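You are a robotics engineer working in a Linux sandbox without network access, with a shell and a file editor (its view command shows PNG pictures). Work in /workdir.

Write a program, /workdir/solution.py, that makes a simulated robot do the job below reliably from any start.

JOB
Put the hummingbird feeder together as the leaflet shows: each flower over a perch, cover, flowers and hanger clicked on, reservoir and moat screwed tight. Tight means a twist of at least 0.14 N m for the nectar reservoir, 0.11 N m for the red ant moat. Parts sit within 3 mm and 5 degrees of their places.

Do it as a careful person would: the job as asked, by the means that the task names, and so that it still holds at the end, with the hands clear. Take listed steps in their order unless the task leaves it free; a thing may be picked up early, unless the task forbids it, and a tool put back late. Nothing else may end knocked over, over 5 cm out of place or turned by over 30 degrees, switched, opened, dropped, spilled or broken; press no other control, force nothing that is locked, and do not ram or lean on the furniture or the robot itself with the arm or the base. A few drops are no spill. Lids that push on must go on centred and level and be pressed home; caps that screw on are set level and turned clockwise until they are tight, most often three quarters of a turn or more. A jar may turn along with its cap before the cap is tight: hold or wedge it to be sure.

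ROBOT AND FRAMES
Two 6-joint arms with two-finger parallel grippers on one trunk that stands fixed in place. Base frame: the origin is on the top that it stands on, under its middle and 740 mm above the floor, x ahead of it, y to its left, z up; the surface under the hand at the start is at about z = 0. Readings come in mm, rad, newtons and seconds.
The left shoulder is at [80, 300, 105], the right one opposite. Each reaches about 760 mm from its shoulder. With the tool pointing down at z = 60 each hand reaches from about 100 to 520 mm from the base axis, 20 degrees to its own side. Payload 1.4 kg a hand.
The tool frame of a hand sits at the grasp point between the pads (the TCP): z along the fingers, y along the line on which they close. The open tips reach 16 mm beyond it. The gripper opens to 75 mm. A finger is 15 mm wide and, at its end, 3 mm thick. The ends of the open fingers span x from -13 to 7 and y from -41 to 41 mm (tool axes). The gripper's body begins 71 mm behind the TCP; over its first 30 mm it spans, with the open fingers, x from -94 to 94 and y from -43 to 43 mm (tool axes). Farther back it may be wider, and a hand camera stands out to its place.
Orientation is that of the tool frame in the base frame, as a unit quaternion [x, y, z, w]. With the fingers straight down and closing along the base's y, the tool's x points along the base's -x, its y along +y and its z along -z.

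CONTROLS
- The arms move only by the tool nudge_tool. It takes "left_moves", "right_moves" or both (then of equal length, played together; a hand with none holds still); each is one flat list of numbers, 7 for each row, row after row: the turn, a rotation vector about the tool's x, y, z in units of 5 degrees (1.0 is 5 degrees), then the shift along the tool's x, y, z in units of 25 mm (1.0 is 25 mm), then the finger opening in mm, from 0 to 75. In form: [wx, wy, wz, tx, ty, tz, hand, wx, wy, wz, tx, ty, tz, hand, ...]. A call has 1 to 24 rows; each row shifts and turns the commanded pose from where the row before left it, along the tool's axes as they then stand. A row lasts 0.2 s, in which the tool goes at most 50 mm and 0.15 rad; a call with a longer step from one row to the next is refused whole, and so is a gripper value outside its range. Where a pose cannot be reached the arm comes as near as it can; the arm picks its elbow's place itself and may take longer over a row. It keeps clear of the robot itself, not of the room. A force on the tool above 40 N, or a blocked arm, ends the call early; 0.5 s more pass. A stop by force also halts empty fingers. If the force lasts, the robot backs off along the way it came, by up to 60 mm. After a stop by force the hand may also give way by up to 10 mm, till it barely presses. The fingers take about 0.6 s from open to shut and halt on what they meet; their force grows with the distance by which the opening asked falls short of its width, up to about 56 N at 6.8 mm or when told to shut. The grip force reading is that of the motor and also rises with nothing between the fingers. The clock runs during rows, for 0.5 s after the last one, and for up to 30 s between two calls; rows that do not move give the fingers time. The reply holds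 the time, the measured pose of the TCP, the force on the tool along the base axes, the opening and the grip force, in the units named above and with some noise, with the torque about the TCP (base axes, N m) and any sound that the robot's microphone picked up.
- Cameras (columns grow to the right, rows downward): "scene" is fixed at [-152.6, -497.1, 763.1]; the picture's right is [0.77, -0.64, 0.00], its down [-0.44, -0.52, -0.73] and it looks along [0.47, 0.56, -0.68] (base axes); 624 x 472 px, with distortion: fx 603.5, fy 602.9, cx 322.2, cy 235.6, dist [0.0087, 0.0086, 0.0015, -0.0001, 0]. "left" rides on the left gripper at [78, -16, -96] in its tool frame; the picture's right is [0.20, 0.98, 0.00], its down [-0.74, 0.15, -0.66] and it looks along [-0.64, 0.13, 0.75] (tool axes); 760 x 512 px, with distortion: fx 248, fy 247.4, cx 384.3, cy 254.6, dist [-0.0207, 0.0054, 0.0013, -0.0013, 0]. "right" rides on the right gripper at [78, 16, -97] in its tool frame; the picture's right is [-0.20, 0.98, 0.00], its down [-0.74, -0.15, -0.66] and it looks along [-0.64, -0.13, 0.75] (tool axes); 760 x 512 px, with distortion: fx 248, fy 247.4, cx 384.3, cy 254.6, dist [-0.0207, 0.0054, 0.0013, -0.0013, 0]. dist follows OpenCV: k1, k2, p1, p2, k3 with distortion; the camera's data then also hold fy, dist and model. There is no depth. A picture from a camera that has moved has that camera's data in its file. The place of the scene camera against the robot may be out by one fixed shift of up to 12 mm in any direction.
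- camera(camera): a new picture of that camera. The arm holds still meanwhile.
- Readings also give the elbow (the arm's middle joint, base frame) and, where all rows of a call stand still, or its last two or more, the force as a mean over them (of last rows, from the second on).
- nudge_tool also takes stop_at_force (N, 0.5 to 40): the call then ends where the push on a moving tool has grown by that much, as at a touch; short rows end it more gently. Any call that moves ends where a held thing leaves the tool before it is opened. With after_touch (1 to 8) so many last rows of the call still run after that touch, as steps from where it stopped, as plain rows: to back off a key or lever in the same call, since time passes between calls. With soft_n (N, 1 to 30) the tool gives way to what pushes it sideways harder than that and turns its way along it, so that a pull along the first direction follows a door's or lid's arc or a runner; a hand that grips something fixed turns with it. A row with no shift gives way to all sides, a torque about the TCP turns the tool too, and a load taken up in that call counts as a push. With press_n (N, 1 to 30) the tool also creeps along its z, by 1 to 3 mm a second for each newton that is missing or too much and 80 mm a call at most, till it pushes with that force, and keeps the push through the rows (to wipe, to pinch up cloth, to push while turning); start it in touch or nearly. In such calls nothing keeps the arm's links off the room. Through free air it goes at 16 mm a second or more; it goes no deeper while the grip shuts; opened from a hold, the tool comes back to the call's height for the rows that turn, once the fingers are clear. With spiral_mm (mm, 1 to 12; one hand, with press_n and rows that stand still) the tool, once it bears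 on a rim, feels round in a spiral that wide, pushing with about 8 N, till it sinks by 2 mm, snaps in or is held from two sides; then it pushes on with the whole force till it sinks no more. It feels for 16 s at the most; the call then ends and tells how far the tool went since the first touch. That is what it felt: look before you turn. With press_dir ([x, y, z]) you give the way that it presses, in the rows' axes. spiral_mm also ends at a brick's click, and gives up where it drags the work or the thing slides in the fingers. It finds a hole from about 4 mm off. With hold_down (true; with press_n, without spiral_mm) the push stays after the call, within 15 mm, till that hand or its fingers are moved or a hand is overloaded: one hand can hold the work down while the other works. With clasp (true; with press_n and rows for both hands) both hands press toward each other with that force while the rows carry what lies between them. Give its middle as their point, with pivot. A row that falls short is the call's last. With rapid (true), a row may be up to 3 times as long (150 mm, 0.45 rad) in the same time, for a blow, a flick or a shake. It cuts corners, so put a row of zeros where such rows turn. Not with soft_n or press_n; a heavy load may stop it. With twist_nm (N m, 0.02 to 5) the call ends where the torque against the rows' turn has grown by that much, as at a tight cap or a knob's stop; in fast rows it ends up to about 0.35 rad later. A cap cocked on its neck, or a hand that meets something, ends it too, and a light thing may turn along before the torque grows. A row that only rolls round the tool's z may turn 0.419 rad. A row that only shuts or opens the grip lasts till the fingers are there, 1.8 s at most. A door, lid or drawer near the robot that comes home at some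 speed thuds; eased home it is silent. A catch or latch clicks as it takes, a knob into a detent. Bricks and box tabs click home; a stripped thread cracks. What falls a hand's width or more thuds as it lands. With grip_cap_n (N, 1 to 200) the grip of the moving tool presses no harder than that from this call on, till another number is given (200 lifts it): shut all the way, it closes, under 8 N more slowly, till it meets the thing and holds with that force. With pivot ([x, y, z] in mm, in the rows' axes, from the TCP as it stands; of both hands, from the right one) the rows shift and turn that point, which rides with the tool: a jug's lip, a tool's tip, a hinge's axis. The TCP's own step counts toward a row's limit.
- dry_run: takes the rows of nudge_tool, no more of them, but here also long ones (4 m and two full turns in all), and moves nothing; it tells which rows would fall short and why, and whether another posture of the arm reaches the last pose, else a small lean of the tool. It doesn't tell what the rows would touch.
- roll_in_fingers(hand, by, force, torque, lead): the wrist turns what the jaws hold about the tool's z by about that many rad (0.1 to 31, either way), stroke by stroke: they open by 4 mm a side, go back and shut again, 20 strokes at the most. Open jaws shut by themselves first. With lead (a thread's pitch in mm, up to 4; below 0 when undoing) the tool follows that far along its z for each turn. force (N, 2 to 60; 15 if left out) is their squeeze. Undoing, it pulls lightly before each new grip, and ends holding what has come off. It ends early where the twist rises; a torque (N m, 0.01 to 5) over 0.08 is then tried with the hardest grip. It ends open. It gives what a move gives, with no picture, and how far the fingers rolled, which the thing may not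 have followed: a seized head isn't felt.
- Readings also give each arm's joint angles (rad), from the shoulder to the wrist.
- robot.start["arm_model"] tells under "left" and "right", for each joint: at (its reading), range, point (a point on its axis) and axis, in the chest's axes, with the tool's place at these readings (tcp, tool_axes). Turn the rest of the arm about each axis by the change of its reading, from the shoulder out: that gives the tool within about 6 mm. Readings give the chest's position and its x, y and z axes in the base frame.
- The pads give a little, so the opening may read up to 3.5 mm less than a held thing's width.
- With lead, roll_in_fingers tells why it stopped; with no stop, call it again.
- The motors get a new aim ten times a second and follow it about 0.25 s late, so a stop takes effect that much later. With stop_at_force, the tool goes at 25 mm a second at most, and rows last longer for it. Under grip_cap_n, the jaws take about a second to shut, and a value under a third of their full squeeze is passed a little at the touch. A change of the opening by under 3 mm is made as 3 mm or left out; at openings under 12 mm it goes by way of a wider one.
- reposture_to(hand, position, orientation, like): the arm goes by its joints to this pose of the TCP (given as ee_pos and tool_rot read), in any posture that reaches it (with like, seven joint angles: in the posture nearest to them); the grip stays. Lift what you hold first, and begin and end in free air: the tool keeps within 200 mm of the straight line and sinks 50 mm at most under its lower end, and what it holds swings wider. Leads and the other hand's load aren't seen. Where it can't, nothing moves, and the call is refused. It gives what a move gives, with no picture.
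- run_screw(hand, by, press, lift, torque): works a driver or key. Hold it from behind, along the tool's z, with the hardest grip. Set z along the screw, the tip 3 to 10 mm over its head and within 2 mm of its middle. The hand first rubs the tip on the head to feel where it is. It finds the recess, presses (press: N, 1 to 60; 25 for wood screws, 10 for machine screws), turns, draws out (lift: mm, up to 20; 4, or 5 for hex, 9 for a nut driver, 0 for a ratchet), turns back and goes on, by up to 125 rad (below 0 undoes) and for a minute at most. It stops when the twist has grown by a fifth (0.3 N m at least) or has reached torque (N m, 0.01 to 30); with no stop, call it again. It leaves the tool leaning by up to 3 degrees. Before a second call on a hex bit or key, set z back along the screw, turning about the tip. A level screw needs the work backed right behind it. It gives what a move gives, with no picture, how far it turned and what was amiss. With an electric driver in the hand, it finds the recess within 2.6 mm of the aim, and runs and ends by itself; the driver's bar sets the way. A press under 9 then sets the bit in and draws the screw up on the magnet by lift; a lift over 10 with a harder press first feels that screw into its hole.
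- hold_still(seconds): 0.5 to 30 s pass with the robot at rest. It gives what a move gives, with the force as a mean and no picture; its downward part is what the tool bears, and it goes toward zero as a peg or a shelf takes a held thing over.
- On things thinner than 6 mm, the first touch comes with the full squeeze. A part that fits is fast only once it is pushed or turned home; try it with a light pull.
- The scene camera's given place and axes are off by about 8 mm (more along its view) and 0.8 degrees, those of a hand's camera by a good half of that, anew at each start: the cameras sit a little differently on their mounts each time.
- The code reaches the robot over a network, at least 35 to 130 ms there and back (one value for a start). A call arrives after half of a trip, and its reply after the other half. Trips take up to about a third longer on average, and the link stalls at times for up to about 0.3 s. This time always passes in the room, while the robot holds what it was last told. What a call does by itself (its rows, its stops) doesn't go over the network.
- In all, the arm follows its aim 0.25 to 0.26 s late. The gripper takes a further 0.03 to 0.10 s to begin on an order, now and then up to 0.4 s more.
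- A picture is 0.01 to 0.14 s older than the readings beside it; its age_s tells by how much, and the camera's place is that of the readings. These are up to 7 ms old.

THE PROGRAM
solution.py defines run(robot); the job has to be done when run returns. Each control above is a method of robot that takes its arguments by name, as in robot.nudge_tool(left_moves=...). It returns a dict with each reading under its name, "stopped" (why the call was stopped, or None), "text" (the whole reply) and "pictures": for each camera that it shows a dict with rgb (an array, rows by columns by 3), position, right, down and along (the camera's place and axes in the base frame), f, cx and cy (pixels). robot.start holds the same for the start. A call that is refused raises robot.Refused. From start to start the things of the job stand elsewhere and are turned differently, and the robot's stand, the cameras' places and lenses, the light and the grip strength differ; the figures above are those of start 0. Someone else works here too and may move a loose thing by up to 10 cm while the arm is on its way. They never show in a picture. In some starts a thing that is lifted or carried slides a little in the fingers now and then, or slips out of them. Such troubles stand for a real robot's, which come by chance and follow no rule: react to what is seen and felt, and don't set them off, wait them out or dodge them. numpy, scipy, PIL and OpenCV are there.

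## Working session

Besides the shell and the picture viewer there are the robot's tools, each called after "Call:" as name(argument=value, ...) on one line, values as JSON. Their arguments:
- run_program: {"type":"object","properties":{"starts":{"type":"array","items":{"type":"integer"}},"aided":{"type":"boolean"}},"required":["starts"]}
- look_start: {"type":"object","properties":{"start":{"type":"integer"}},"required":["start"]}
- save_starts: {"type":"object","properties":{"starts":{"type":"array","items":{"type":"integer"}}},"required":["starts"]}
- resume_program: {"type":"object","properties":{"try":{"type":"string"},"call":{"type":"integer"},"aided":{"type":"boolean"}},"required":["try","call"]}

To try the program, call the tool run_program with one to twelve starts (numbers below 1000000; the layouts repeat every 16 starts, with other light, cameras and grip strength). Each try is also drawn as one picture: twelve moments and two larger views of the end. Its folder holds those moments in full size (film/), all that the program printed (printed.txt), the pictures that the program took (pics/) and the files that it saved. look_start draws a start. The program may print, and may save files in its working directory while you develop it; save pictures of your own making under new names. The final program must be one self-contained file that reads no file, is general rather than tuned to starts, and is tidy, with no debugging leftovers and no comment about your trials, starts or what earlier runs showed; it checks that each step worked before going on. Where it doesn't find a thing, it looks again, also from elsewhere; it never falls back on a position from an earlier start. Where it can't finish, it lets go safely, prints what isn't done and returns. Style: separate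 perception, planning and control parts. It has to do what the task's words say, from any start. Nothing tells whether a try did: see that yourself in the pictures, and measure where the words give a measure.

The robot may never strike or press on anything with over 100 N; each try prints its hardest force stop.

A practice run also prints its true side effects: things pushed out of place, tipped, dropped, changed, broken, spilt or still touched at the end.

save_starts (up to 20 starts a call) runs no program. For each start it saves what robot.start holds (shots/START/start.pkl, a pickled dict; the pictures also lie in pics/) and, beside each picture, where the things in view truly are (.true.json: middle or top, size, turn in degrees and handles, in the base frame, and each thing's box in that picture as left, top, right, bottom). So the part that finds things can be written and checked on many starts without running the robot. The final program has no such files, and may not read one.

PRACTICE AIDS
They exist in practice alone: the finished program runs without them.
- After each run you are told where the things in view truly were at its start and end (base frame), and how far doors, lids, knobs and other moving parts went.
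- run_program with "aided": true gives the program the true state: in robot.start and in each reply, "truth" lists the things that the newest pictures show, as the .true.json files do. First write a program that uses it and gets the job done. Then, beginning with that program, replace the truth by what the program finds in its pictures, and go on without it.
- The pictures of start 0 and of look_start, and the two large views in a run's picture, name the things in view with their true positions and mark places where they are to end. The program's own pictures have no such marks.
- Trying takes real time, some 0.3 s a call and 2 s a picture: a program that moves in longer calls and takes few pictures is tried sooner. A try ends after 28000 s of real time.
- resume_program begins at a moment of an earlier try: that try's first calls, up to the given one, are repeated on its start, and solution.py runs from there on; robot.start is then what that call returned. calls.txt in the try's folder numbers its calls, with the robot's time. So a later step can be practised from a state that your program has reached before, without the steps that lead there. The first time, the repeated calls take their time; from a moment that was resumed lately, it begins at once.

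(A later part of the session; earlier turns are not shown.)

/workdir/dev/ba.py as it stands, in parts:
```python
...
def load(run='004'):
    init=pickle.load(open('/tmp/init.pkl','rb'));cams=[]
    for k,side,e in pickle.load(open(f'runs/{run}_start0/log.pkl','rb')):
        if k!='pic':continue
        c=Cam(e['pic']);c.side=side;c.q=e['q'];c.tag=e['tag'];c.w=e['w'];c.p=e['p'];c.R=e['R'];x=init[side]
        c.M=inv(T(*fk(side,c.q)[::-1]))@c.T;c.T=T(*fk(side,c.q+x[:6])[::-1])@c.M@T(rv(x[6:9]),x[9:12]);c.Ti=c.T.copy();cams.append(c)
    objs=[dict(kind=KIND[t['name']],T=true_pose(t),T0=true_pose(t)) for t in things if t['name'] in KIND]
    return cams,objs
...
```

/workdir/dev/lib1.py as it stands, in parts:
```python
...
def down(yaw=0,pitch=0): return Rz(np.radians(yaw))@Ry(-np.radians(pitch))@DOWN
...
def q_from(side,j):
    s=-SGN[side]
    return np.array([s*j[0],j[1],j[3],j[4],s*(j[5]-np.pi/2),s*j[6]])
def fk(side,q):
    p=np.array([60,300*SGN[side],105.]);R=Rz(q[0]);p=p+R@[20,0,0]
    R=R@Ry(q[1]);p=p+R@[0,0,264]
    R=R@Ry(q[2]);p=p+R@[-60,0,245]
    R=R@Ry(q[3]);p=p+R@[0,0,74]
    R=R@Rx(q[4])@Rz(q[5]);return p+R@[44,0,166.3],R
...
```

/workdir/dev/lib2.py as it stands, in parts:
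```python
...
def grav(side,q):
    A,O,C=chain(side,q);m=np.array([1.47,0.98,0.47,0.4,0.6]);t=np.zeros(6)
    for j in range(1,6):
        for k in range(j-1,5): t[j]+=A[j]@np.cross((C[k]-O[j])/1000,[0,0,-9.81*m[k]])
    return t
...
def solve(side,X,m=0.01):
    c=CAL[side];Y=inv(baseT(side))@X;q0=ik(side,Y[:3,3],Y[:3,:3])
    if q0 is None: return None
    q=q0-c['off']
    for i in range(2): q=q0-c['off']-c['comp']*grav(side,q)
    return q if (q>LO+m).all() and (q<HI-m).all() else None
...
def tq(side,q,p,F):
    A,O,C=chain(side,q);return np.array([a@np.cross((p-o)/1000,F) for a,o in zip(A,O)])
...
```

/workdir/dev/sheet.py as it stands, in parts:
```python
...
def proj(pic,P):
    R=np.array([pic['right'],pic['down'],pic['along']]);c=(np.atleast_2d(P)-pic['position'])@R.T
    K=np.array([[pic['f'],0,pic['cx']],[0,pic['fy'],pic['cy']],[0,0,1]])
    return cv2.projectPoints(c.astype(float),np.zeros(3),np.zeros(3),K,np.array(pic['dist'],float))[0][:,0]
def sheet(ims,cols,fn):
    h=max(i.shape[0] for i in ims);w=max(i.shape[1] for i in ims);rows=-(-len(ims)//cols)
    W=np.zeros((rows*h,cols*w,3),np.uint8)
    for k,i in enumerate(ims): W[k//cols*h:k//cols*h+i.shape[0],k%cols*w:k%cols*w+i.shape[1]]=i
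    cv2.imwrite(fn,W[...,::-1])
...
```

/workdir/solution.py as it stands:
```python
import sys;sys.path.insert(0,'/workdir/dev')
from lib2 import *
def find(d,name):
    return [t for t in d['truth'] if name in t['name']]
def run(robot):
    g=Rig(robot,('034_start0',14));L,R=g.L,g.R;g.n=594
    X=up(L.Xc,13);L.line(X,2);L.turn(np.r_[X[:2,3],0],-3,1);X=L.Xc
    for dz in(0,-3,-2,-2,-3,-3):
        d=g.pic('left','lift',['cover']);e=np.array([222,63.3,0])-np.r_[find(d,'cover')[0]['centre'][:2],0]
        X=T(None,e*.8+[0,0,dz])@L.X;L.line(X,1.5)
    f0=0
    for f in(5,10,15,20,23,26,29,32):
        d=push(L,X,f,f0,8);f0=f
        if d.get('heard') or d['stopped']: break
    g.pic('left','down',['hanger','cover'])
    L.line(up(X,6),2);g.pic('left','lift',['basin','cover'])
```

View /tmp/s.png

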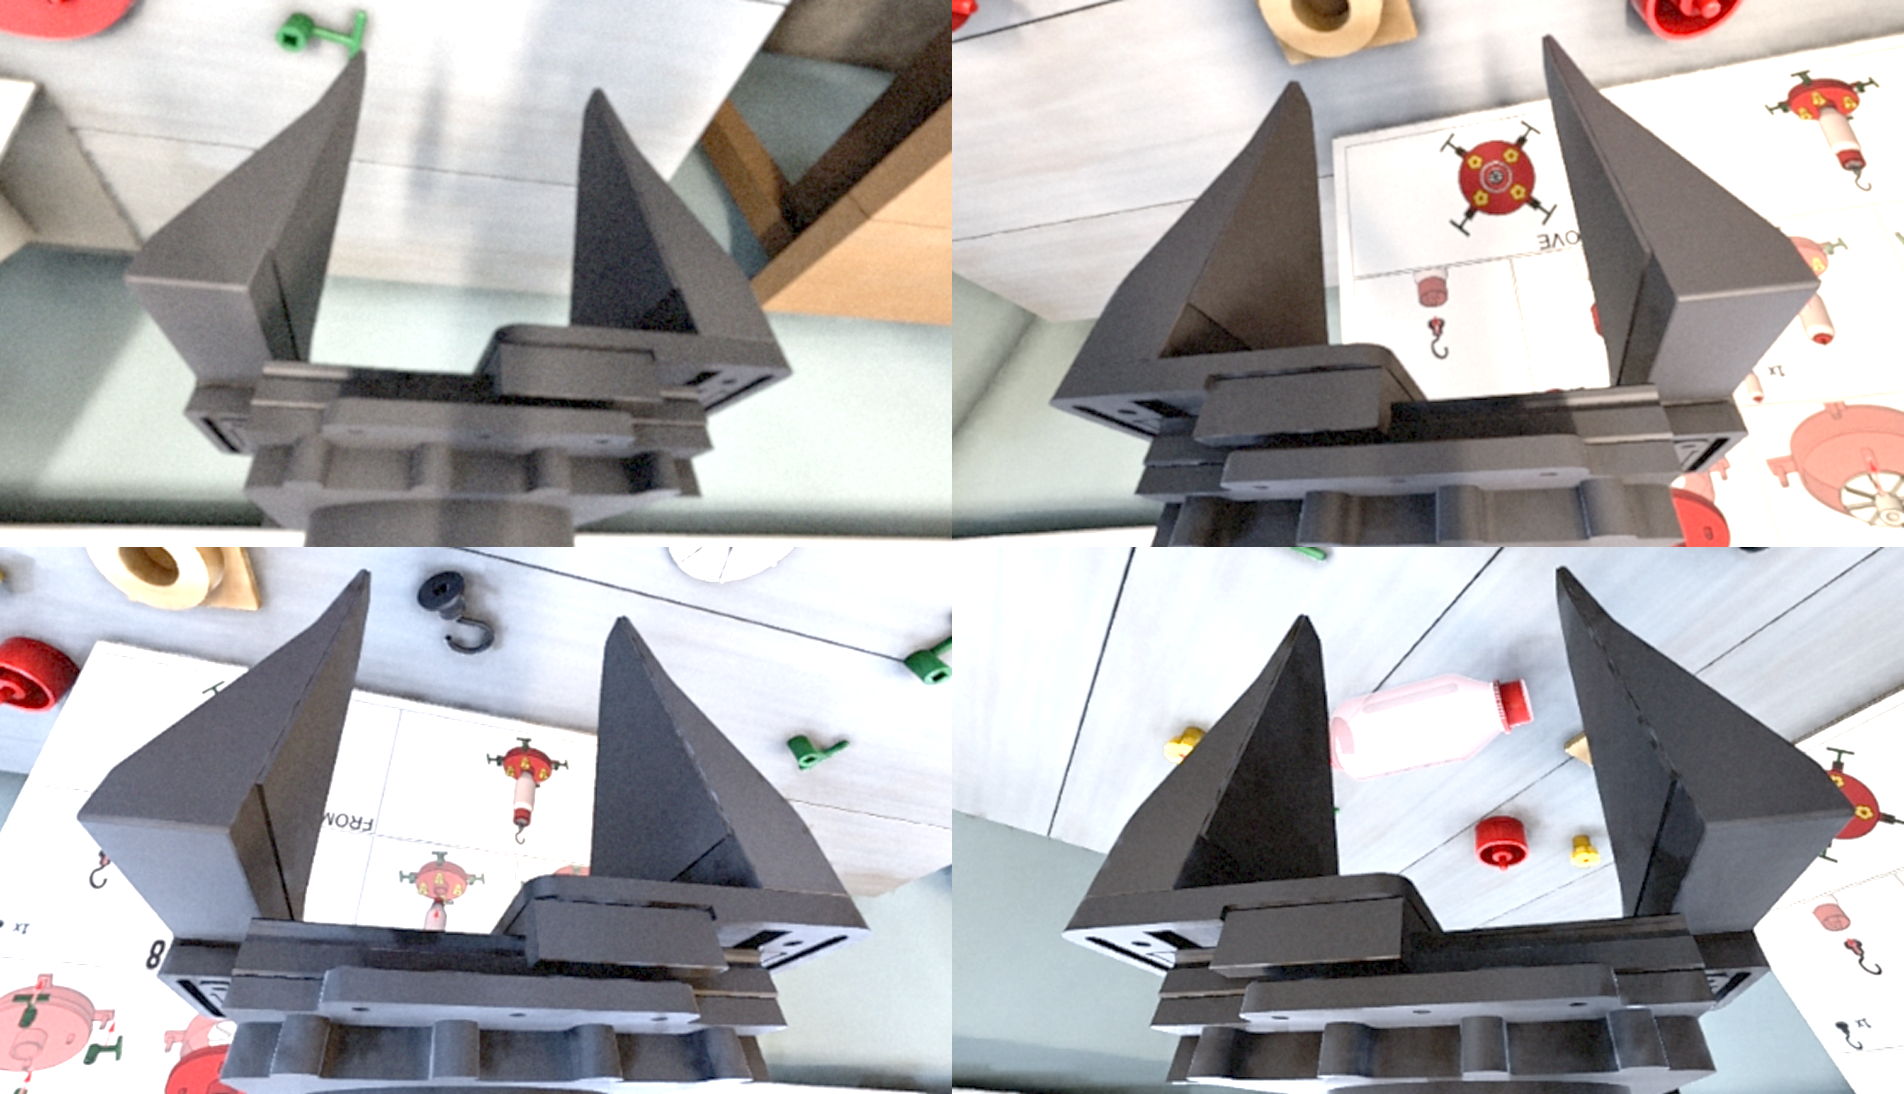

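```bash
mkdir -p /workdir/src /workdir/build; cd /workdir
cat > src/00_head.py <<'E'
"""Assemble the hummingbird feeder with two arms.

Parts of the program, in this order:
  models      geometry, the shapes of the parts, the kinematics of the arms
  perception  colour search, edge fitting, and a filter that keeps parts and arms calibrated
  planning    collision checks, grasps and regrasps, paths, viewpoints, the work spot
  control     joint-space motion, gripping, lowering, pressing, turning
  task        the steps of the leaflet, each with its check and its recovery

Lengths are in mm, forces in N, torques in N m, angles in rad unless a name says degrees.
"""
from dataclasses import dataclass, field
from functools import cached_property, lru_cache

import cv2
import numpy as np
from scipy.sparse.csgraph import dijkstra
from scipy.spatial import ConvexHull, cKDTree
from scipy.spatial.transform import Rotation
E
cat > src/10_geometry.py <<'E'
# ======================================================================================
# Models: geometry
# ======================================================================================

DEG = np.pi / 180
X, Y, Z = 0, 1, 2
UP = np.array([0.0, 0.0, 1.0])


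def norm(v):
    return np.linalg.norm(v, axis=-1)


def wrap(angle, period=2 * np.pi):
    return (angle + period / 2) % period - period / 2


def shift(offset):
    """Translation(s) as 4x4 pose(s)."""
    offset = np.asarray(offset, float)
    pose = np.tile(np.eye(4), offset.shape[:-1] + (1, 1))
    pose[..., :offset.shape[-1], 3] = offset
    return pose


def spin(angle, axis=Z):
    """Rotation(s) about a coordinate axis as 4x4 pose(s)."""
    pose = np.tile(np.eye(4), np.shape(angle) + (1, 1))
    i, j = (axis + 1) % 3, (axis + 2) % 3
    pose[..., i, i] = pose[..., j, j] = np.cos(angle)
    pose[..., j, i] = np.sin(angle)
    pose[..., i, j] = -pose[..., j, i]
    return pose


def raised(pose, height):
    return shift(np.multiply.outer(height, UP)) @ pose


def turned(pose, angle, centre):
    """The pose turned about the vertical through a point."""
    return shift(centre) @ spin(angle) @ shift(-centre) @ pose


def inverse(pose):
    result = np.zeros_like(pose)
    result[..., :3, :3] = np.swapaxes(pose[..., :3, :3], -1, -2)
    result[..., :3, 3] = -(result[..., :3, :3] @ pose[..., :3, 3:])[..., 0]
    result[..., 3, 3] = 1
    return result


def apply(pose, points):
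    """Points (n, 3) or one point carried by one pose or by a stack of poses."""
    points = np.asarray(points, float)
    moved = points @ np.swapaxes(pose[..., :3, :3], -1, -2)
    return moved + (pose[..., None, :3, 3] if points.ndim > 1 else pose[..., :3, 3])


def from_twist(twist):
    """Pose of a twist: rotation vector, then translation."""
    pose = shift(twist[3:])
    pose[:3, :3] = cv2.Rodrigues(np.array(twist[:3], float))[0]
    return pose


def to_twist(pose):
    return np.r_[Rotation.from_matrix(pose[:3, :3]).as_rotvec(), pose[:3, 3]]


def adjoint(pose):
    """Matrix that carries a twist from the pose's own frame into the outer one."""
    rotation, result = pose[:3, :3], np.zeros((6, 6))
    result[:3, :3] = result[3:, 3:] = rotation
    result[3:, :3] = np.cross(pose[:3, 3], rotation.T).T
    return result


def between(start, end, share):
    return start @ from_twist(to_twist(inverse(start) @ end) * share)


def heading(rotation):
    """Angle of the turn about the vertical that comes nearest to a rotation."""
    return np.arctan2(rotation[..., 1, 0] - rotation[..., 0, 1], rotation[..., 0, 0] + rotation[..., 1, 1])


def angle_between(a, b):
    return np.arccos(np.clip((a * b).sum(-1) / (norm(a) * norm(b)), -1, 1))


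def tool_down(yaw, pitch):
    """Tool orientation: fingers down, swung forward by pitch, facing along yaw."""
    return spin(yaw) @ spin(np.pi - np.asarray(pitch), Y)


def lattice(*axes):
    """All combinations of the values on the axes, one per row."""
    return np.stack(np.meshgrid(*axes, indexing="ij"), -1).reshape(-1, len(axes)).astype(float)


def circle(count, radius=1.0):
    angles = np.arange(count) * 2 * np.pi / count
    return np.c_[np.cos(angles), np.sin(angles)] * np.reshape(radius, (-1, 1))


def loft(rings):
    """Closed surface (vertices, triangles) over rings that run counter-clockwise."""
    rings = np.asarray(rings, float)
    count, size = rings.shape[:2]
    vertices = np.vstack([rings.reshape(-1, 3), rings[0].mean(0), rings[-1].mean(0)])
    i = np.arange(size)
    j, last = (i + 1) % size, (count - 1) * size
    faces = [np.c_[np.full(size, count * size), j, i], np.c_[np.full(size, count * size + 1), last + i, last + j]]
    for low in range(0, last, size):
        faces += [np.c_[i, j, size + j] + low, np.c_[i, size + j, size + i] + low]
    return vertices, np.vstack(faces)


def level(outline, z):
    return np.c_[outline, np.full(len(outline), z)]


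def lathe(profile, sides):
    """Body of revolution about z from (radius, z) pairs."""
    return loft([level(circle(sides, radius * (1 + (np.pi / sides) ** 2 / 3)), z) for radius, z in profile])


def box(xs, ys, zs):
    outline = [(xs[0], ys[0]), (xs[1], ys[0]), (xs[1], ys[1]), (xs[0], ys[1])]
    return loft([level(outline, z) for z in zs])


def wire(path, radius, sides=12):
    """Round wire along a path of (x, z) points."""
    path = np.insert(np.array(path, float), Y, 0, axis=1)
    tangents, across = np.gradient(path, axis=0), np.array([0, 1.0, 0])
    normals = np.cross(across, tangents / norm(tangents)[:, None])
    return loft([point + circle(sides, radius) @ [normal, across] for point, normal in zip(path, normals)])


def placed(pose, piece):
    vertices, faces = piece
    return apply(pose, vertices), faces if np.linalg.det(pose) > 0 else faces[:, ::-1]


class Shape:
    """Triangle mesh made of closed pieces, for drawing outlines and measuring distances."""

    def __init__(self, pieces, grain=1.5):
        starts = np.cumsum([0] + [len(vertices) for vertices, _ in pieces])
        self.vertices = np.vstack([vertices for vertices, _ in pieces])
        self.faces = np.vstack([faces + start for (_, faces), start in zip(pieces, starts)])
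        a, b, c = self.vertices[self.faces].transpose(1, 0, 2)
        self.normals = np.cross(b - a, c - a)
        self.normals /= norm(self.normals)[:, None] + 1e-12
        self.offsets = (self.normals * a).sum(1)
        halves = np.vstack([self.faces[:, pair] for pair in ([0, 1], [1, 2], [2, 0])])
        order = np.lexsort((halves[:, 0] > halves[:, 1], halves.max(1), halves.min(1)))
        sides = (order % len(self.faces)).reshape(-1, 2)
        bend = (self.normals[sides[:, 0]] * self.normals[sides[:, 1]]).sum(1)
        bent = bend < 0.99999
        self.edges, self.edge_faces, self.creases = halves[order][::2][bent], sides[bent], bend[bent] < 0.72
        self.low, self.high = self.vertices.min(0), self.vertices.max(0)
        self.middle = (self.low + self.high) / 2
        self.radius = norm(self.vertices - self.middle).max()
        self.grain = grain

    def facing(self, eye):
        return self.normals @ eye > self.offsets

    @lru_cache(maxsize=None)
    def samples(self, spacing):
        """Points all over the surface, about one for each cube of that size."""
        corners = self.vertices[self.faces]
        counts = np.ceil(norm(corners - np.roll(corners, 1, 1)).max(1) * 1.5 / spacing).astype(int)
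        points = [self.vertices]
        for count in np.unique(counts):
            grid = lattice(np.arange(count + 1), np.arange(count + 1))
            weights = np.c_[grid, count - grid.sum(1)][grid.sum(1) <= count] / count
            points.append((weights @ corners[counts == count]).reshape(-1, 3))
        points = np.vstack(points)
        cells = np.floor((points - self.low) / spacing) @ [1, 1 << 12, 1 << 24]
        return points[np.unique(cells, return_index=True)[1]]

    @cached_property
    def tree(self):
        return cKDTree(self.samples(self.grain), compact_nodes=False, balanced_tree=False)

    def gaps(self, points, radii, limit):
        """Distances of spheres (in the shape's frame) from the surface, up to a limit."""
        radii = np.broadcast_to(radii, points.shape[:-1])
        result = np.full(radii.shape, float(limit))
        near = norm(points - np.clip(points, self.low, self.high)) < radii + limit
        for chosen in (near & (radii <= 8), near & (radii > 8)):
            if chosen.any():
                found = self.tree.query(points[chosen], eps=0.05, distance_upper_bound=radii[chosen].max() + limit)[0]
                result[chosen] = np.minimum(found - radii[chosen], limit)
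        return result
E
cat > src/30_kinematics.py <<'E'
# ======================================================================================
# Models: the arms
# ======================================================================================

SIDES = {"left": 1, "right": -1}
JOINT_AXES = (Z, Y, Y, Y, X, Z)
JOINT_PLACES = np.array([[0, 0, 105], [20, 0, 0], [0, 0, 264], [-60, 0, 245], [0, 0, 74], [0, 0, 0]], float)
TOOL_PLACE = np.array([44, 0, 166.3])
JOINT_LOW = np.array([-2.58, -1.535, 0.035, -1.535, -1.535, -2.059])
JOINT_HIGH = np.array([2.58, 2.059, 3.054, 1.535, 1.535, 2.059])
LINK_WEIGHTS = 9.81 * np.array([0, 1.47, 0.98, 0.47, 0.4, 0.6])
LINK_CENTRES = np.array([[0, 0, 0], [0, 0, 132], [-30, 0, 122], [0, 0, 37], [0, 0, 15], [0, 0, 70]], float)


def nominal_base(side):
    return shift([60, 300 * SIDES[side], 0])


def link_frames(q):
    """Frames of the six links and of the tool, relative to the arm's base: (..., 7, 4, 4)."""
    frames, frame = [], np.eye(4)
    for joint, axis in enumerate(JOINT_AXES):
        frame = frame @ shift(JOINT_PLACES[joint]) @ spin(q[..., joint], axis)
        frames.append(frame)
    return np.stack(frames + [frame @ shift(TOOL_PLACE)], -3)


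def forward(q):
    return link_frames(q)[..., 6, :, :]


def backward(tool):
    """Joint angles for tool pose(s) relative to the arm's base; NaN where out of reach."""
    x, y, z = np.moveaxis(apply(tool, -TOOL_PLACE) - JOINT_PLACES[0], -1, 0)
    pan = np.arctan2(y, x)
    hand = spin(-pan) @ tool
    tilt = (np.arctan2(hand[..., 0, 2], hand[..., 2, 2]) + 1) % (2 * np.pi) - 1
    out = np.hypot(x, y) - JOINT_PLACES[1, X] - JOINT_PLACES[4, Z] * np.sin(tilt)
    z = z - JOINT_PLACES[4, Z] * np.cos(tilt)
    upper, fore = norm(JOINT_PLACES[2:4])
    cosine = (out ** 2 + z ** 2 - upper ** 2 - fore ** 2) / (2 * upper * fore)
    bend = np.arccos(np.where(abs(cosine) < 0.985, cosine, np.nan))
    shoulder = np.arctan2(out, z) - np.arctan2(fore * np.sin(bend), upper + fore * cosine)
    elbow = bend + np.arctan2(-JOINT_PLACES[3, X], JOINT_PLACES[3, Z])
    return np.stack([pan, shoulder, elbow, tilt - shoulder - elbow, -np.arcsin(np.clip(hand[..., 1, 2], -1, 1)),
                     np.arctan2(hand[..., 1, 0], hand[..., 1, 1])], -1)


def joint_twists(frames):
    """Twist of each joint (6 x 6, one column a joint) in the frame that the frames are given in."""
    axes = frames[np.arange(6), :3, JOINT_AXES]
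    return np.c_[axes, np.cross(frames[:6, :3, 3], axes)].T


def joint_torques(frames, point, force):
    """Torques that a force at a point puts on the joints."""
    return joint_twists(frames).T @ np.r_[np.cross(point, force), force] / 1000


def gravity_torques(q):
    frames = link_frames(q)
    centres = np.einsum("lij,lj->li", frames[:6, :3, :3], LINK_CENTRES) + frames[:6, :3, 3]
    wrenches = np.c_[np.cross(UP, centres), np.tile(-UP, (6, 1))] * LINK_WEIGHTS[:, None]
    return np.triu(joint_twists(frames).T @ wrenches.T).sum(1) / 1000


def read_joints(side, reply):
    """Motor angles from a reply, sharpened with the finer reading of the tool's position."""
    angles, sign = reply[side + "_joint angles"], -SIDES[side]
    q = np.array([sign * angles[0], angles[1], angles[3], angles[4], sign * (angles[5] - np.pi / 2), sign * angles[6]])
    frames = nominal_base(side) @ link_frames(q)
    tip, twists = frames[6, :3, 3], joint_twists(frames)
    lever = twists[3:] + np.cross(twists[:3].T, tip).T
    return q + lever.T @ np.linalg.solve(lever @ lever.T + 1e5 * np.eye(3), reply[side + "_ee_pos"] - tip)
E
cat > dev/build.py <<'E'
import glob,sys
parts=[open(f).read().rstrip('\n') for f in sorted(glob.glob('/workdir/src/[0-9]*.py'))]
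src='\n\n\n'.join(parts)+'\n'
open('/workdir/build/core.py','w').write(src)
if len(sys.argv)>1 and sys.argv[1]=='final': open('/workdir/solution.py','w').write(src)
print(src.count('\n'),'lines')
E
python3 dev/build.py; python3 - <<'E'
import sys;sys.path[:0]=['/workdir/build','/workdir/dev']
from core import *
import lib2,lib1,pickle
np.set_printoptions(suppress=True,precision=3,linewidth=160)
q=np.array([.3,.4,1.2,1.,.3,-.7]);print(abs(gravity_torques(q)-lib2.grav('left',q)).max(),backward(forward(q))-q,(nominal_base('left')@forward(q))[:3,3]-lib1.fk('left',q)[0],abs(tool_down(.3,.4)[:3,:3]-lib1.down(.3/DEG,.4/DEG)).max())
print(joint_torques(link_frames(q),[100,200,30],[1,2,3])-lib2.tq('left',q,np.array([160,500,30]),[1,2,3]))
E_=[];M=[]
for k,s,e in pickle.load(open('/workdir/runs/004_start0/log.pkl','rb')):
    if k=='move':
        d=e['d'];q0=lib1.q_from(s,d[s+'_joint angles']);E_.append(lib1.fk(s,q0)[0]-d[s+'_ee_pos'])
print(np.mean(E_,0),np.std(E_,0))
for s in range(0,16,3):
    d=pickle.load(open(f'/workdir/shots/{s}/start.pkl','rb'))
    for side in SIDES:
        p=d['pictures'][side];C=shift(p['position']);C[:3,:3]=np.array([p['right'],p['down'],p['along']]).T
        m=inverse(nominal_base(side)@forward(read_joints(side,d)))@C;print(s,side,m[:3,3],to_twist(m)[:3]/DEG,p['f'],p['cx'],p['rgb'].shape)
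print({k:v for k,v in p.items() if k!='rgb'}); print(d['arm_model']['left'])
E
```

```text
296 lines
0.004804850352460477 [ 0. -0.  0.  0.  0.  0.] [ 0. -0.  0.] 0.0
[ 0.  0.  0. -0.  0. -0.]
[ 0.029  0.027 -0.04 ] [0.236 0.235 0.284]
0 left [ 77.203 -16.894 -96.635] [-34.189 -27.887  74.739] 248.0 384.3 (512, 760, 3)
0 right [ 78.855  16.835 -97.119] [-29.362 -36.163  96.827] 248.0 384.3 (512, 760, 3)
3 left [ 79.149 -15.568 -96.482] [-34.466 -27.966  74.63 ] 248.0 384.3 (512, 760, 3)
3 right [ 77.95   15.446 -97.249] [-29.643 -36.191  96.771] 248.0 384.3 (512, 760, 3)
6 left [ 77.363 -15.453 -96.199] [-34.386 -28.105  74.595] 248.0 384.3 (512, 760, 3)
6 right [ 79.064  16.077 -97.12 ] [-29.43  -36.443  96.703] 248.0 384.3 (512, 760, 3)
9 left [ 79.38  -16.945 -96.43 ] [-34.311 -28.033  74.595] 248.0 384.3 (512, 760, 3)
9 right [ 77.433  16.281 -97.031] [-29.449 -36.334  96.864] 248.0 384.3 (512, 760, 3)
12 left [ 77.936 -17.283 -96.331] [-34.245 -27.886  74.762] 248.0 384.3 (512, 760, 3)
12 right [ 77.921  17.642 -97.388] [-29.435 -36.234  96.853] 248.0 384.3 (512, 760, 3)
15 left [ 77.381 -16.604 -96.34 ] [-34.412 -27.948  74.669] 248.0 384.3 (512, 760, 3)
15 right [ 78.695  17.198 -96.686] [-29.433 -36.265  96.767] 248.0 384.3 (512, 760, 3)
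{'position': array([ 320.1, -279.9,  227. ]), 'right': array([0.211, 0.978, 0.009]), 'down': array([ 0.733, -0.164,  0.66 ]), 'along': array([ 0.647, -0.133, -0.751]), 'f': 248.0, 'cx': 384.3, 'cy': 254.6, 'fy': 247.4, 'dist': array([-0.021,  0.005,  0.001, -0.001,  0.   ]), 'model': 'radial', 'age_s': 0.031}
{'at': [0.00384, 0.43284, 0.0, 1.27357, 1.42716, 1.56085, 0.01396], 'range': [[-2.58309, 3.01942], [-1.53589, 2.05949], [0.0, 0.0], [0.03491, 3.05433], [-1.53589, 1.53589], [0.03491, 3.10669], [-2.05949, 2.05949]], 'point': [[60.0, 300.0, -40.9], [80.0, 299.9, 0.0], [80.0, 299.9, 0.0], [190.7, 299.5, 239.7], [441.6, 298.5, 266.0], [481.7, 298.4, 192.3], [442.5, 298.2, 156.7]], 'axis': [[0.0, 0.0, -1.0], [0.0038, 1.0, 0.0], [0.0, 0.0, 0.0], [0.0038, 1.0, 0.0], [0.0038, 1.0, 0.0], [1.0, -0.0038, 0.008], [-0.008, 0.01, 0.9999]], 'slides': [False, False, False, False, False, False, False], 'tcp': [399.5, 296.4, 25.4], 'tool_axes': [[-0.9999, -0.0102, -0.0079], [-0.0101, 0.9999, -0.0101], [0.008, -0.01, -0.9999]]}
```

```bash
cd /workdir; python3 - <<'E'
import sys;sys.path[:0]=['/workdir/build','/workdir/dev']
from core import *
import pickle
np.set_printoptions(suppress=True,precision=4,linewidth=160)
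last={};M={'left':[],'right':[]};M0={'left':[],'right':[]}
import lib1
for k,s,e in pickle.load(open('/workdir/runs/004_start0/log.pkl','rb')):
    if k=='move': last=e['d']
    else:
        p=e['pic'];C=shift(p['position']);U,_,V=np.linalg.svd(np.array([p['right'],p['down'],p['along']]).T);C[:3,:3]=U@V
        M[s].append(inverse(nominal_base(s)@forward(read_joints(s,last)))@C);M0[s].append(inverse(nominal_base(s)@forward(lib1.q_from(s,last[s+'_joint angles'])))@C)
for m in(M,M0):
  for s in m:
    t=np.array([to_twist(inverse(m[s][0])@x) for x in m[s]]);print(s,np.mean([x[:3,3] for x in m[s]],0),t[:,:3].std(0)/DEG,t[:,3:].std(0))
print(p['right'],p['dist'],p['position'])
for s in range(16):
    d=pickle.load(open(f'/workdir/shots/{s}/start.pkl','rb'));print(s,[(p['f'],p['fy'],p['cx'],p['cy'],p['rgb'].shape[:2],list(p['dist'][:2])) for n,p in d['pictures'].items() if n!='right'],d['pictures']['scene']['position'])
E
```

```text
left [ 77.0736 -16.2892 -95.4366] [0.2654 0.1868 0.236 ] [1.6916 0.583  1.2525]
right [ 77.6204  16.75   -96.2515] [0.237  0.1826 0.1992] [0.7921 0.453  0.9997]
left [ 77.0152 -16.3195 -95.4686] [0.2729 0.1905 0.2484] [1.6863 0.5753 1.3103]
right [ 77.6534  16.7453 -96.3056] [0.2378 0.1933 0.2035] [0.8057 0.4491 1.0297]
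[-0.0681  0.9923 -0.1037] [-0.0207  0.0054  0.0013 -0.0013  0.    ] [166.2  14.1 142.7]
0 [(603.5, 602.9, 322.2, 235.6, (472, 624), [np.float64(0.0087), np.float64(0.0086)]), (248.0, 247.4, 384.3, 254.6, (512, 760), [np.float64(-0.0207), np.float64(0.0054)])] [-152.6 -497.1  763.1]
1 [(642.3, 641.6, 322.2, 235.6, (472, 624), [np.float64(0.0087), np.float64(0.0086)]), (248.0, 247.4, 384.3, 254.6, (512, 760), [np.float64(-0.0207), np.float64(0.0054)])] [-519.2 -957.8 1305.1]
2 [(642.3, 641.6, 322.2, 235.6, (472, 624), [np.float64(0.0087), np.float64(0.0086)]), (248.0, 247.4, 384.3, 254.6, (512, 760), [np.float64(-0.0207), np.float64(0.0054)])] [ -479.5 -1067.1  1389.2]
3 [(642.3, 641.6, 322.2, 235.6, (472, 624), [np.float64(0.0087), np.float64(0.0086)]), (248.0, 247.4, 384.3, 254.6, (512, 760), [np.float64(-0.0207), np.float64(0.0054)])] [  -49.5 -1069.4   972.3]
4 [(456.6, 456.1, 322.2, 235.6, (472, 624), [np.float64(0.0087), np.float64(0.0086)]), (248.0, 247.4, 384.3, 254.6, (512, 760), [np.float64(-0.0207), np.float64(0.0054)])] [  60.9 -558.8  890.1]
5 [(642.3, 641.6, 322.2, 235.6, (472, 624), [np.float64(0.0087), np.float64(0.0086)]), (248.0, 247.4, 384.3, 254.6, (512, 760), [np.float64(-0.0207), np.float64(0.0054)])] [-228.2 -526.3 1223.7]
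6 [(642.3, 641.6, 322.2, 235.6, (472, 624), [np.float64(0.0087), np.float64(0.0086)]), (248.0, 247.4, 384.3, 254.6, (512, 760), [np.float64(-0.0207), np.float64(0.0054)])] [-226.7 -849.6 1529.5]
7 [(642.3, 641.6, 322.2, 235.6, (472, 624), [np.float64(0.0087), np.float64(0.0086)]), (248.0, 247.4, 384.3, 254.6, (512, 760), [np.float64(-0.0207), np.float64(0.0054)])] [ -84.   710.4 1136.3]
8 [(642.3, 641.6, 322.2, 235.6, (472, 624), [np.float64(0.0087), np.float64(0.0086)]), (248.0, 247.4, 384.3, 254.6, (512, 760), [np.float64(-0.0207), np.float64(0.0054)])] [-465.5  976.8 1589.2]
9 [(642.3, 641.6, 322.2, 235.6, (472, 624), [np.float64(0.0087), np.float64(0.0086)]), (248.0, 247.4, 384.3, 254.6, (512, 760), [np.float64(-0.0207), np.float64(0.0054)])] [ -26.  -691.2 1136.9]
10 [(642.3, 641.6, 322.2, 235.6, (472, 624), [np.float64(0.0087), np.float64(0.0086)]), (248.0, 247.4, 384.3, 254.6, (512, 760), [np.float64(-0.0207), np.float64(0.0054)])] [-452.3  616.5 1147.1]
11 [(642.3, 641.6, 322.2, 235.6, (472, 624), [np.float64(0.0087), np.float64(0.0086)]), (248.0, 247.4, 384.3, 254.6, (512, 760), [np.float64(-0.0207), np.float64(0.0054)])] [  548.9 -1512.8  1040.5]
12 [(525.5, 525.0, 322.2, 235.6, (472, 624), [np.float64(0.0087), np.float64(0.0086)]), (248.0, 247.4, 384.3, 254.6, (512, 760), [np.float64(-0.0207), np.float64(0.0054)])] [ 74.9 557.2 827.1]
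13 [(642.3, 641.6, 322.2, 235.6, (472, 624), [np.float64(0.0087), np.float64(0.0086)]), (248.0, 247.4, 384.3, 254.6, (512, 760), [np.float64(-0.0207), np.float64(0.0054)])] [-252.5 -777.4 1015. ]
14 [(642.3, 641.6, 322.2, 235.6, (472, 624), [np.float64(0.0087), np.float64(0.0086)]), (248.0, 247.4, 384.3, 254.6, (512, 760), [np.float64(-0.0207), np.float64(0.0054)])] [-617.4  294.5  993. ]
15 [(642.3, 641.6, 322.2, 235.6, (472, 624), [np.float64(0.0087), np.float64(0.0086)]), (248.0, 247.4, 384.3, 254.6, (512, 760), [np.float64(-0.0207), np.float64(0.0054)])] [-228.7 -739.5 1020.6]
```

```bash
cd /workdir; python3 - <<'E'
import sys;sys.path[:0]=['/workdir/build','/workdir/dev']
from core import *
import pickle,glob
np.set_printoptions(suppress=True,precision=2,linewidth=160)
def camT(p):
    C=shift(p['position']);U,_,V=np.linalg.svd(np.array([p['right'],p['down'],p['along']]).T);C[:3,:3]=U@V;return C
d=pickle.load(open(f'/workdir/shots/0/start.pkl','rb'));M0={s:inverse(nominal_base(s)@forward(read_joints(s,d)))@camT(d['pictures'][s]) for s in SIDES}
for f in sorted(glob.glob('runs/*/pics.pkl'))[:9]:
    for e in pickle.load(open(f,'rb'))[:7]:
        s=e['cam']
        if s=='scene':continue
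        Xt=nominal_base(s)@forward(e['q']);m=inverse(Xt)@camT(e['pic']);t=to_twist(m@inverse(M0[s]));dq=backward(inverse(nominal_base(s))@camT(e['pic'])@inverse(M0[s]))-e['q']
        print(f[5:8],s[0],e['tag'][:10],m[:3,3],t[:3]/DEG,dq/DEG,e['q'])
E
```

```text
007 l pre [ 77.49 -16.66 -96.41] [-0.15  0.04 -0.03] [ 0.01 -0.05  0.14 -0.04 -0.14 -0.02] [ 0.39  0.77  1.15  1.28 -0.02 -0.1 ]
007 l at [ 77.47 -17.21 -96.59] [-0.07 -0.   -0.02] [-0.05 -0.06  0.11 -0.04 -0.06 -0.07] [ 0.39  0.78  1.17  1.26 -0.02 -0.1 ]
007 l shut [ 77.18 -17.35 -96.15] [-0.11  0.03 -0.02] [-0.07  0.05  0.03 -0.04 -0.1  -0.09] [ 0.39  0.77  1.18  1.25 -0.02 -0.1 ]
007 l up [ 78.56 -16.99 -97.3 ] [-0.16  0.54 -0.05] [-0.03 -0.01  0.13  0.44 -0.1  -0.09] [ 0.39  0.78  0.94  1.47 -0.02 -0.1 ]
007 l over [ 77.3  -15.47 -96.35] [ 0.03 -0.05 -0.01] [ 0.22 -0.08  0.15 -0.13  0.01  0.21] [-0.94  0.45  1.45  1.3  -0.01 -0.07]
007 l over2 [ 77.1  -16.11 -96.64] [ 0.07 -0.18  0.02] [ 0.12 -0.1   0.06 -0.14  0.05  0.15] [-0.94  0.47  1.56  1.17 -0.01 -0.07]
007 l in [ 76.61 -15.62 -96.2 ] [ 0.08 -0.11  0.01] [ 0.21  0.06 -0.03 -0.14  0.06  0.22] [-0.94  0.47  1.63  1.09 -0.01 -0.07]
008 l shut [ 76.7  -16.25 -96.36] [-0.01 -0.1  -0.  ] [ 0.09  0.07 -0.08 -0.09  0.    0.09] [-0.13  0.41  1.73  1.06 -0.01  0.12]
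008 l up [ 78.36 -16.54 -97.95] [ 0.11  0.49 -0.06] [ 0.11  0.03 -0.09  0.56  0.05  0.04] [-0.13  0.37  1.55  1.27 -0.02  0.13]
008 l over [ 77.71 -14.69 -96.54] [ 0.07 -0.17 -0.04] [ 0.38  0.03 -0.1  -0.06  0.12  0.33] [-1.    0.43  1.55  1.22 -0.01  0.43]
008 l in [ 77.96 -15.09 -96.65] [ 0.05 -0.17  0.02] [ 0.32 -0.07  0.01 -0.07  0.09  0.34] [-1.    0.43  1.61  1.18 -0.01  0.44]
008 l press [ 77.62 -15.33 -96.4 ] [ 0.14 -0.19 -0.07] [ 0.31  0.01 -0.04 -0.08  0.19  0.23] [-1.    0.43  1.59  1.19 -0.01  0.44]
008 l press [ 77.62 -15.34 -96.47] [ 0.14 -0.17 -0.02] [ 0.29  0.01 -0.05 -0.06  0.18  0.26] [-1.    0.43  1.59  1.19 -0.01  0.44]
008 l press [ 77.66 -15.46 -96.11] [ 0.16 -0.09 -0.03] [ 0.27  0.06  0.01 -0.08  0.16  0.24] [-1.    0.43  1.61  1.18 -0.01  0.44]
009 l shut [ 76.93 -15.93 -96.76] [ 0.09 -0.17  0.05] [ 0.15 -0.07 -0.   -0.1   0.07  0.19] [-0.94  0.49  1.63  1.08 -0.01 -0.07]
009 l drag [ 77.04 -15.65 -96.21] [ 0.08 -0.08 -0.04] [ 0.22 -0.01  0.07 -0.15  0.07  0.18] [-0.88  0.45  1.7   1.05 -0.01 -0.03]
009 l up [ 77.78 -15.34 -96.82] [0.05 0.12 0.06] [ 0.24 -0.05  0.09  0.08  0.04  0.3 ] [-0.85  0.39  1.7   1.11 -0.01 -0.  ]
009 l clear [ 78.42 -15.99 -97.87] [ 0.12  0.4  -0.02] [ 0.18 -0.05 -0.01  0.47  0.1   0.16] [-0.84  0.29  1.69  1.2  -0.01  0.01]
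009 l clear [ 78.15 -15.74 -98.23] [0.12 0.36 0.1 ] [ 0.18 -0.02 -0.16  0.54  0.1   0.28] [-0.85  0.29  1.67  1.24 -0.01  0.02]
009 l over [ 77.2  -15.22 -96.63] [ 0.08 -0.14  0.07] [ 0.26  0.11 -0.19  0.    0.12  0.33] [-0.92  0.26  1.77  1.17 -0.01  0.49]
009 l in [ 77.7  -15.3  -96.36] [ 0.1  -0.18 -0.05] [ 0.34  0.01 -0.04 -0.09  0.16  0.3 ] [-0.92  0.26  1.84  1.09 -0.01  0.5 ]
010 l near [ 77.58 -15.15 -96.19] [ 0.02 -0.23 -0.13] [ 0.37  0.02 -0.04 -0.18  0.1   0.24] [-0.92  0.27  1.8   1.15 -0.01  0.49]
010 l in [ 77.59 -14.78 -96.34] [ 0.05 -0.16 -0.01] [ 0.38  0.08 -0.12 -0.09  0.1   0.37] [-0.92  0.28  1.81  1.11 -0.01  0.5 ]
010 l pull [ 77.62 -15.74 -96.98] [0.18 0.03 0.03] [ 0.23  0.09 -0.16  0.19  0.13  0.26] [-0.92  0.28  1.79  1.13 -0.01  0.5 ]
010 l rel [ 77.72 -15.   -96.43] [ 0.1  -0.18 -0.01] [ 0.37  0.04 -0.08 -0.06  0.15  0.36] [-0.92  0.28  1.81  1.12 -0.01  0.5 ]
010 l clear [ 78.77 -15.65 -97.44] [ 0.26  0.17 -0.14] [ 0.39  0.   -0.09  0.36  0.12  0.25] [-0.91  0.26  1.62  1.32 -0.01  0.5 ]
011 l shut [ 79.02 -17.07 -96.48] [-0.24 -0.09  0.07] [-0.38  0.11 -0.14  0.26 -0.1  -0.31] [ 0.41  0.21  2.02  0.97 -0.02 -1.38]
011 l up [ 79.05 -15.97 -96.92] [-0.73 -0.05 -0.06] [-0.35  0.08 -0.21  0.85 -0.16 -0.43] [ 0.41  0.15  1.82  1.23 -0.02 -1.38]
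011 l over [ 77.14 -16.04 -96.27] [0.02 0.06 0.02] [ 0.12 -0.03  0.17 -0.08  0.03  0.13] [-0.68  0.57  1.4   1.26 -0.   -0.46]
011 l in [ 76.85 -16.22 -96.41] [ 0.05 -0.02 -0.03] [ 0.12 -0.03  0.08 -0.09  0.02  0.09] [-0.7   0.57  1.4   1.26 -0.04 -0.47]
011 l rel [ 77.08 -16.15 -96.28] [-0.01 -0.01 -0.07] [ 0.12 -0.07  0.17 -0.11 -0.02  0.05] [-0.7   0.57  1.4   1.23 -0.04 -0.47]
011 l clear [ 77.6  -16.03 -97.69] [ 0.04  0.23 -0.03] [ 0.11 -0.07 -0.01  0.28  0.14  0.08] [-0.68  0.57  1.27  1.33 -0.01 -0.47]
011 l shut [ 76.88 -16.56 -96.27] [ 0.02 -0.01 -0.12] [ 0.16  0.05  0.04 -0.11  0.01  0.04] [-0.52 -0.01  2.25  0.96 -0.01 -0.27]
013 l over [ 77.21 -16.24 -96.1 ] [-0.03  0.04  0.05] [ 0.07 -0.01  0.16 -0.1  -0.01  0.12] [-0.68  0.58  1.4   1.23 -0.01 -0.47]
013 l in [ 77.27 -16.57 -96.7 ] [-0.    0.04 -0.01] [ 0.04 -0.03  0.05  0.02  0.01  0.04] [-0.68  0.59  1.48  1.13 -0.01 -0.47]
013 l clear [ 77.32 -16.68 -96.65] [-0.04  0.02  0.02] [ 0.01 -0.02  0.04  0.02 -0.03  0.03] [-0.68  0.57  1.27  1.37 -0.01 -0.47]
014 r pre [ 78.56  17.22 -96.97] [-0.07 -0.05  0.02] [ 0.03  0.05 -0.04 -0.08 -0.06  0.05] [ 1.    0.43  1.65  1.39 -0.12  0.39]
014 r shut [ 78.52  17.34 -96.82] [-0.03  0.07  0.02] [ 0.05  0.14 -0.06 -0.03 -0.07  0.06] [ 1.    0.48  1.74  1.24 -0.12  0.39]
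014 r up [ 78.59  17.21 -96.69] [-0.04 -0.02 -0.01] [ 0.04  0.07  0.01 -0.12 -0.03  0.04] [ 1.03  0.21  1.7   1.31 -0.04  0.43]
014 r turned [ 77.7   17.13 -96.33] [-0.06 -0.08  0.04] [-0.01  0.3  -0.2  -0.19 -0.06  0.03] [ 1.05 -0.93  2.56  0.29  0.08  0.1 ]
014 r over [ 77.65  17.83 -96.12] [-0.15 -0.03  0.14] [ 0.1   0.22 -0.37  0.11 -0.05  0.17] [ 1.1  -0.16  2.38 -0.34 -0.02  0.05]
015 l over [ 77.84 -15.01 -96.17] [ 0.06 -0.22 -0.03] [ 0.18  0.5  -0.33  0.01  0.2   0.21] [-0.09  0.    1.98  1.28  0.5   1.57]
015 l in [ 77.98 -15.07 -96.59] [ 0.02 -0.15 -0.15] [ 0.22  0.52 -0.4   0.03  0.12  0.11] [-0.09  0.    1.98  1.28  0.5   1.57]
015 l turn [ 77.98 -15.07 -96.59] [ 0.03 -0.16 -0.15] [ 0.22  0.53 -0.41  0.04  0.13  0.12] [-0.09  0.    1.98  1.28  0.5   1.57]
015 l turn [ 77.98 -15.17 -96.58] [ 0.03 -0.16 -0.15] [ 0.22  0.51 -0.39  0.04  0.13  0.12] [-0.09  0.    1.98  1.28  0.5   1.57]
015 l turn [ 78.03 -15.16 -96.49] [ 0.04 -0.16 -0.15] [ 0.23  0.52 -0.38  0.03  0.14  0.12] [-0.09  0.    1.98  1.28  0.5   1.57]
015 l rel [ 78.03 -15.16 -96.49] [ 0.04 -0.17 -0.15] [ 0.23  0.52 -0.38  0.04  0.14  0.13] [-0.09  0.    1.98  1.28  0.5   1.57]
016 l pre [ 77.01 -15.88 -96.35] [ 0.06 -0.09 -0.08] [ 0.21 -0.03  0.06 -0.12  0.04  0.13] [-0.86  0.29  1.4   1.52 -0.01 -0.04]
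016 r  [ 77.65  16.83 -96.64] [-0.1  -0.04  0.16] [ 0.15  0.22 -0.24  0.   -0.05  0.3 ] [ 0.55 -0.15  2.19  0.77 -0.5  -0.87]
016 r turn [ 77.77  17.03 -96.47] [-0.18 -0.04  0.15] [ 0.17  0.23 -0.2   0.02 -0.09  0.28] [ 0.55 -0.15  2.19  0.77 -0.5  -0.87]
016 r turn [ 77.46  17.   -96.35] [-0.08 -0.1   0.11] [ 0.23  0.17 -0.18 -0.11 -0.05  0.36] [ 0.55 -0.15  2.19  0.77 -0.5  -0.87]
016 r turn [ 77.46  17.   -96.35] [-0.13 -0.11  0.09] [ 0.23  0.18 -0.19 -0.07 -0.09  0.32] [ 0.55 -0.15  2.19  0.77 -0.5  -0.87]
016 r turn [ 77.43  17.   -96.21] [-0.17 -0.13  0.07] [ 0.24  0.19 -0.19 -0.08 -0.13  0.3 ] [ 0.55 -0.15  2.19  0.77 -0.5  -0.87]
016 r turn [ 77.74  17.   -96.63] [-0.13 -0.06  0.05] [ 0.19  0.14 -0.17  0.   -0.07  0.22] [ 0.55 -0.15  2.19  0.77 -0.5  -0.87]
```

```bash
cd /workdir; python3 - <<'E'
import sys;sys.path[:0]=['/workdir/build','/workdir/dev']
from core import *
import pickle,glob
from scipy.optimize import least_squares
np.set_printoptions(suppress=True,precision=2,linewidth=160)
def camT(p):
    C=shift(p['position']);U,_,V=np.linalg.svd(np.array([p['right'],p['down'],p['along']]).T);C[:3,:3]=U@V;return C
D={s:[] for s in SIDES}
for f in sorted(glob.glob('runs/*/pics.pkl')):
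    for e in pickle.load(open(f,'rb')):
        s=e['cam']
        if s=='scene' or e['tag'] in('up','clear'):continue
        D[s].append((e['q'],camT(e['pic'])))
for s in SIDES:
    q=np.array([d[0] for d in D[s]]);C=np.array([d[1] for d in D[s]]);M=inverse(nominal_base(s)@forward(q[0]))@C[0]
    for mode in('none','shift','off'):
        def res(x):
            Xt=nominal_base(s)@forward(q+(x[9:15] if mode=='off' else 0))@M@from_twist(x[:6])
            if mode=='shift':Xt=shift(x[6:9])@Xt
            return np.array([to_twist(a)*[300,300,300,1,1,1] for a in inverse(Xt)@C]).ravel()
        r=least_squares(lambda x:np.r_[res(x),x*1e-2],np.zeros(15),loss='soft_l1',f_scale=.3);e=res(r.x).reshape(-1,6)
        print(s,len(q),mode,np.median(abs(e),0)*1.48/[300*DEG,300*DEG,300*DEG,1,1,1],(M@from_twist(r.x[:6]))[:3,3],r.x[6:9],r.x[9:]/DEG)
E
```

```text
left 114 none [0.08 0.06 0.06 0.39 0.18 0.45] [ 77.25 -16.14 -96.04] [0. 0. 0.] [0. 0. 0. 0. 0. 0.]
left 114 shift [0.08 0.06 0.06 0.21 0.13 0.2 ] [ 78.23 -16.29 -96.41] [ 1.16 -0.43 -0.03] [0. 0. 0. 0. 0. 0.]
left 114 off [0.06 0.05 0.05 0.31 0.35 0.48] [ 78.   -16.65 -95.47] [ 0.  0. -0.] [ 0.09  0.18 -0.34  0.18  0.08  0.26]
right 66 none [0.03 0.06 0.05 0.13 0.18 0.2 ] [ 77.66  17.02 -96.57] [0. 0. 0.] [0. 0. 0. 0. 0. 0.]
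right 66 shift [0.03 0.06 0.05 0.13 0.21 0.23] [ 78.34  16.47 -96.3 ] [-0.49  0.49  0.76] [0. 0. 0. 0. 0. 0.]
right 66 off [0.02 0.03 0.05 0.24 0.21 0.19] [ 78.18  17.17 -95.95] [-0.  0.  0.] [ 0.09 -0.02 -0.2   0.33 -0.   -0.26]
```

```bash
cd /workdir; python3 - <<'E'
import sys;sys.path[:0]=['/workdir/build','/workdir/dev']
from core import *
import pickle
from sheet import proj,sheet
ims=[]
for s in(8,12,11,14):
    p=pickle.load(open(f'shots/{s}/start.pkl','rb'))['pictures']['scene'];im=cv2.resize(p['rgb'],None,fx=1.5,fy=1.5,interpolation=cv2.INTER_CUBIC);im=(255*(im/255.)**.7).astype(np.uint8)
    for x in range(-200,1001,100):
        for y in range(-800,801,100):
            u=(proj(p,np.array([x,y,0.]))[0]*1.5).astype(int);cv2.circle(im,tuple(map(int,u)),2,(255,0,255),-1)
            if x%200==0 and y%200==0: cv2.putText(im,f'{x//100},{y//100}',tuple(map(int,u)),0,.45,(0,255,255),1)
    ims.append(im)
sheet(ims,2,'/tmp/s.png')
E
```

```text
(no output)
```

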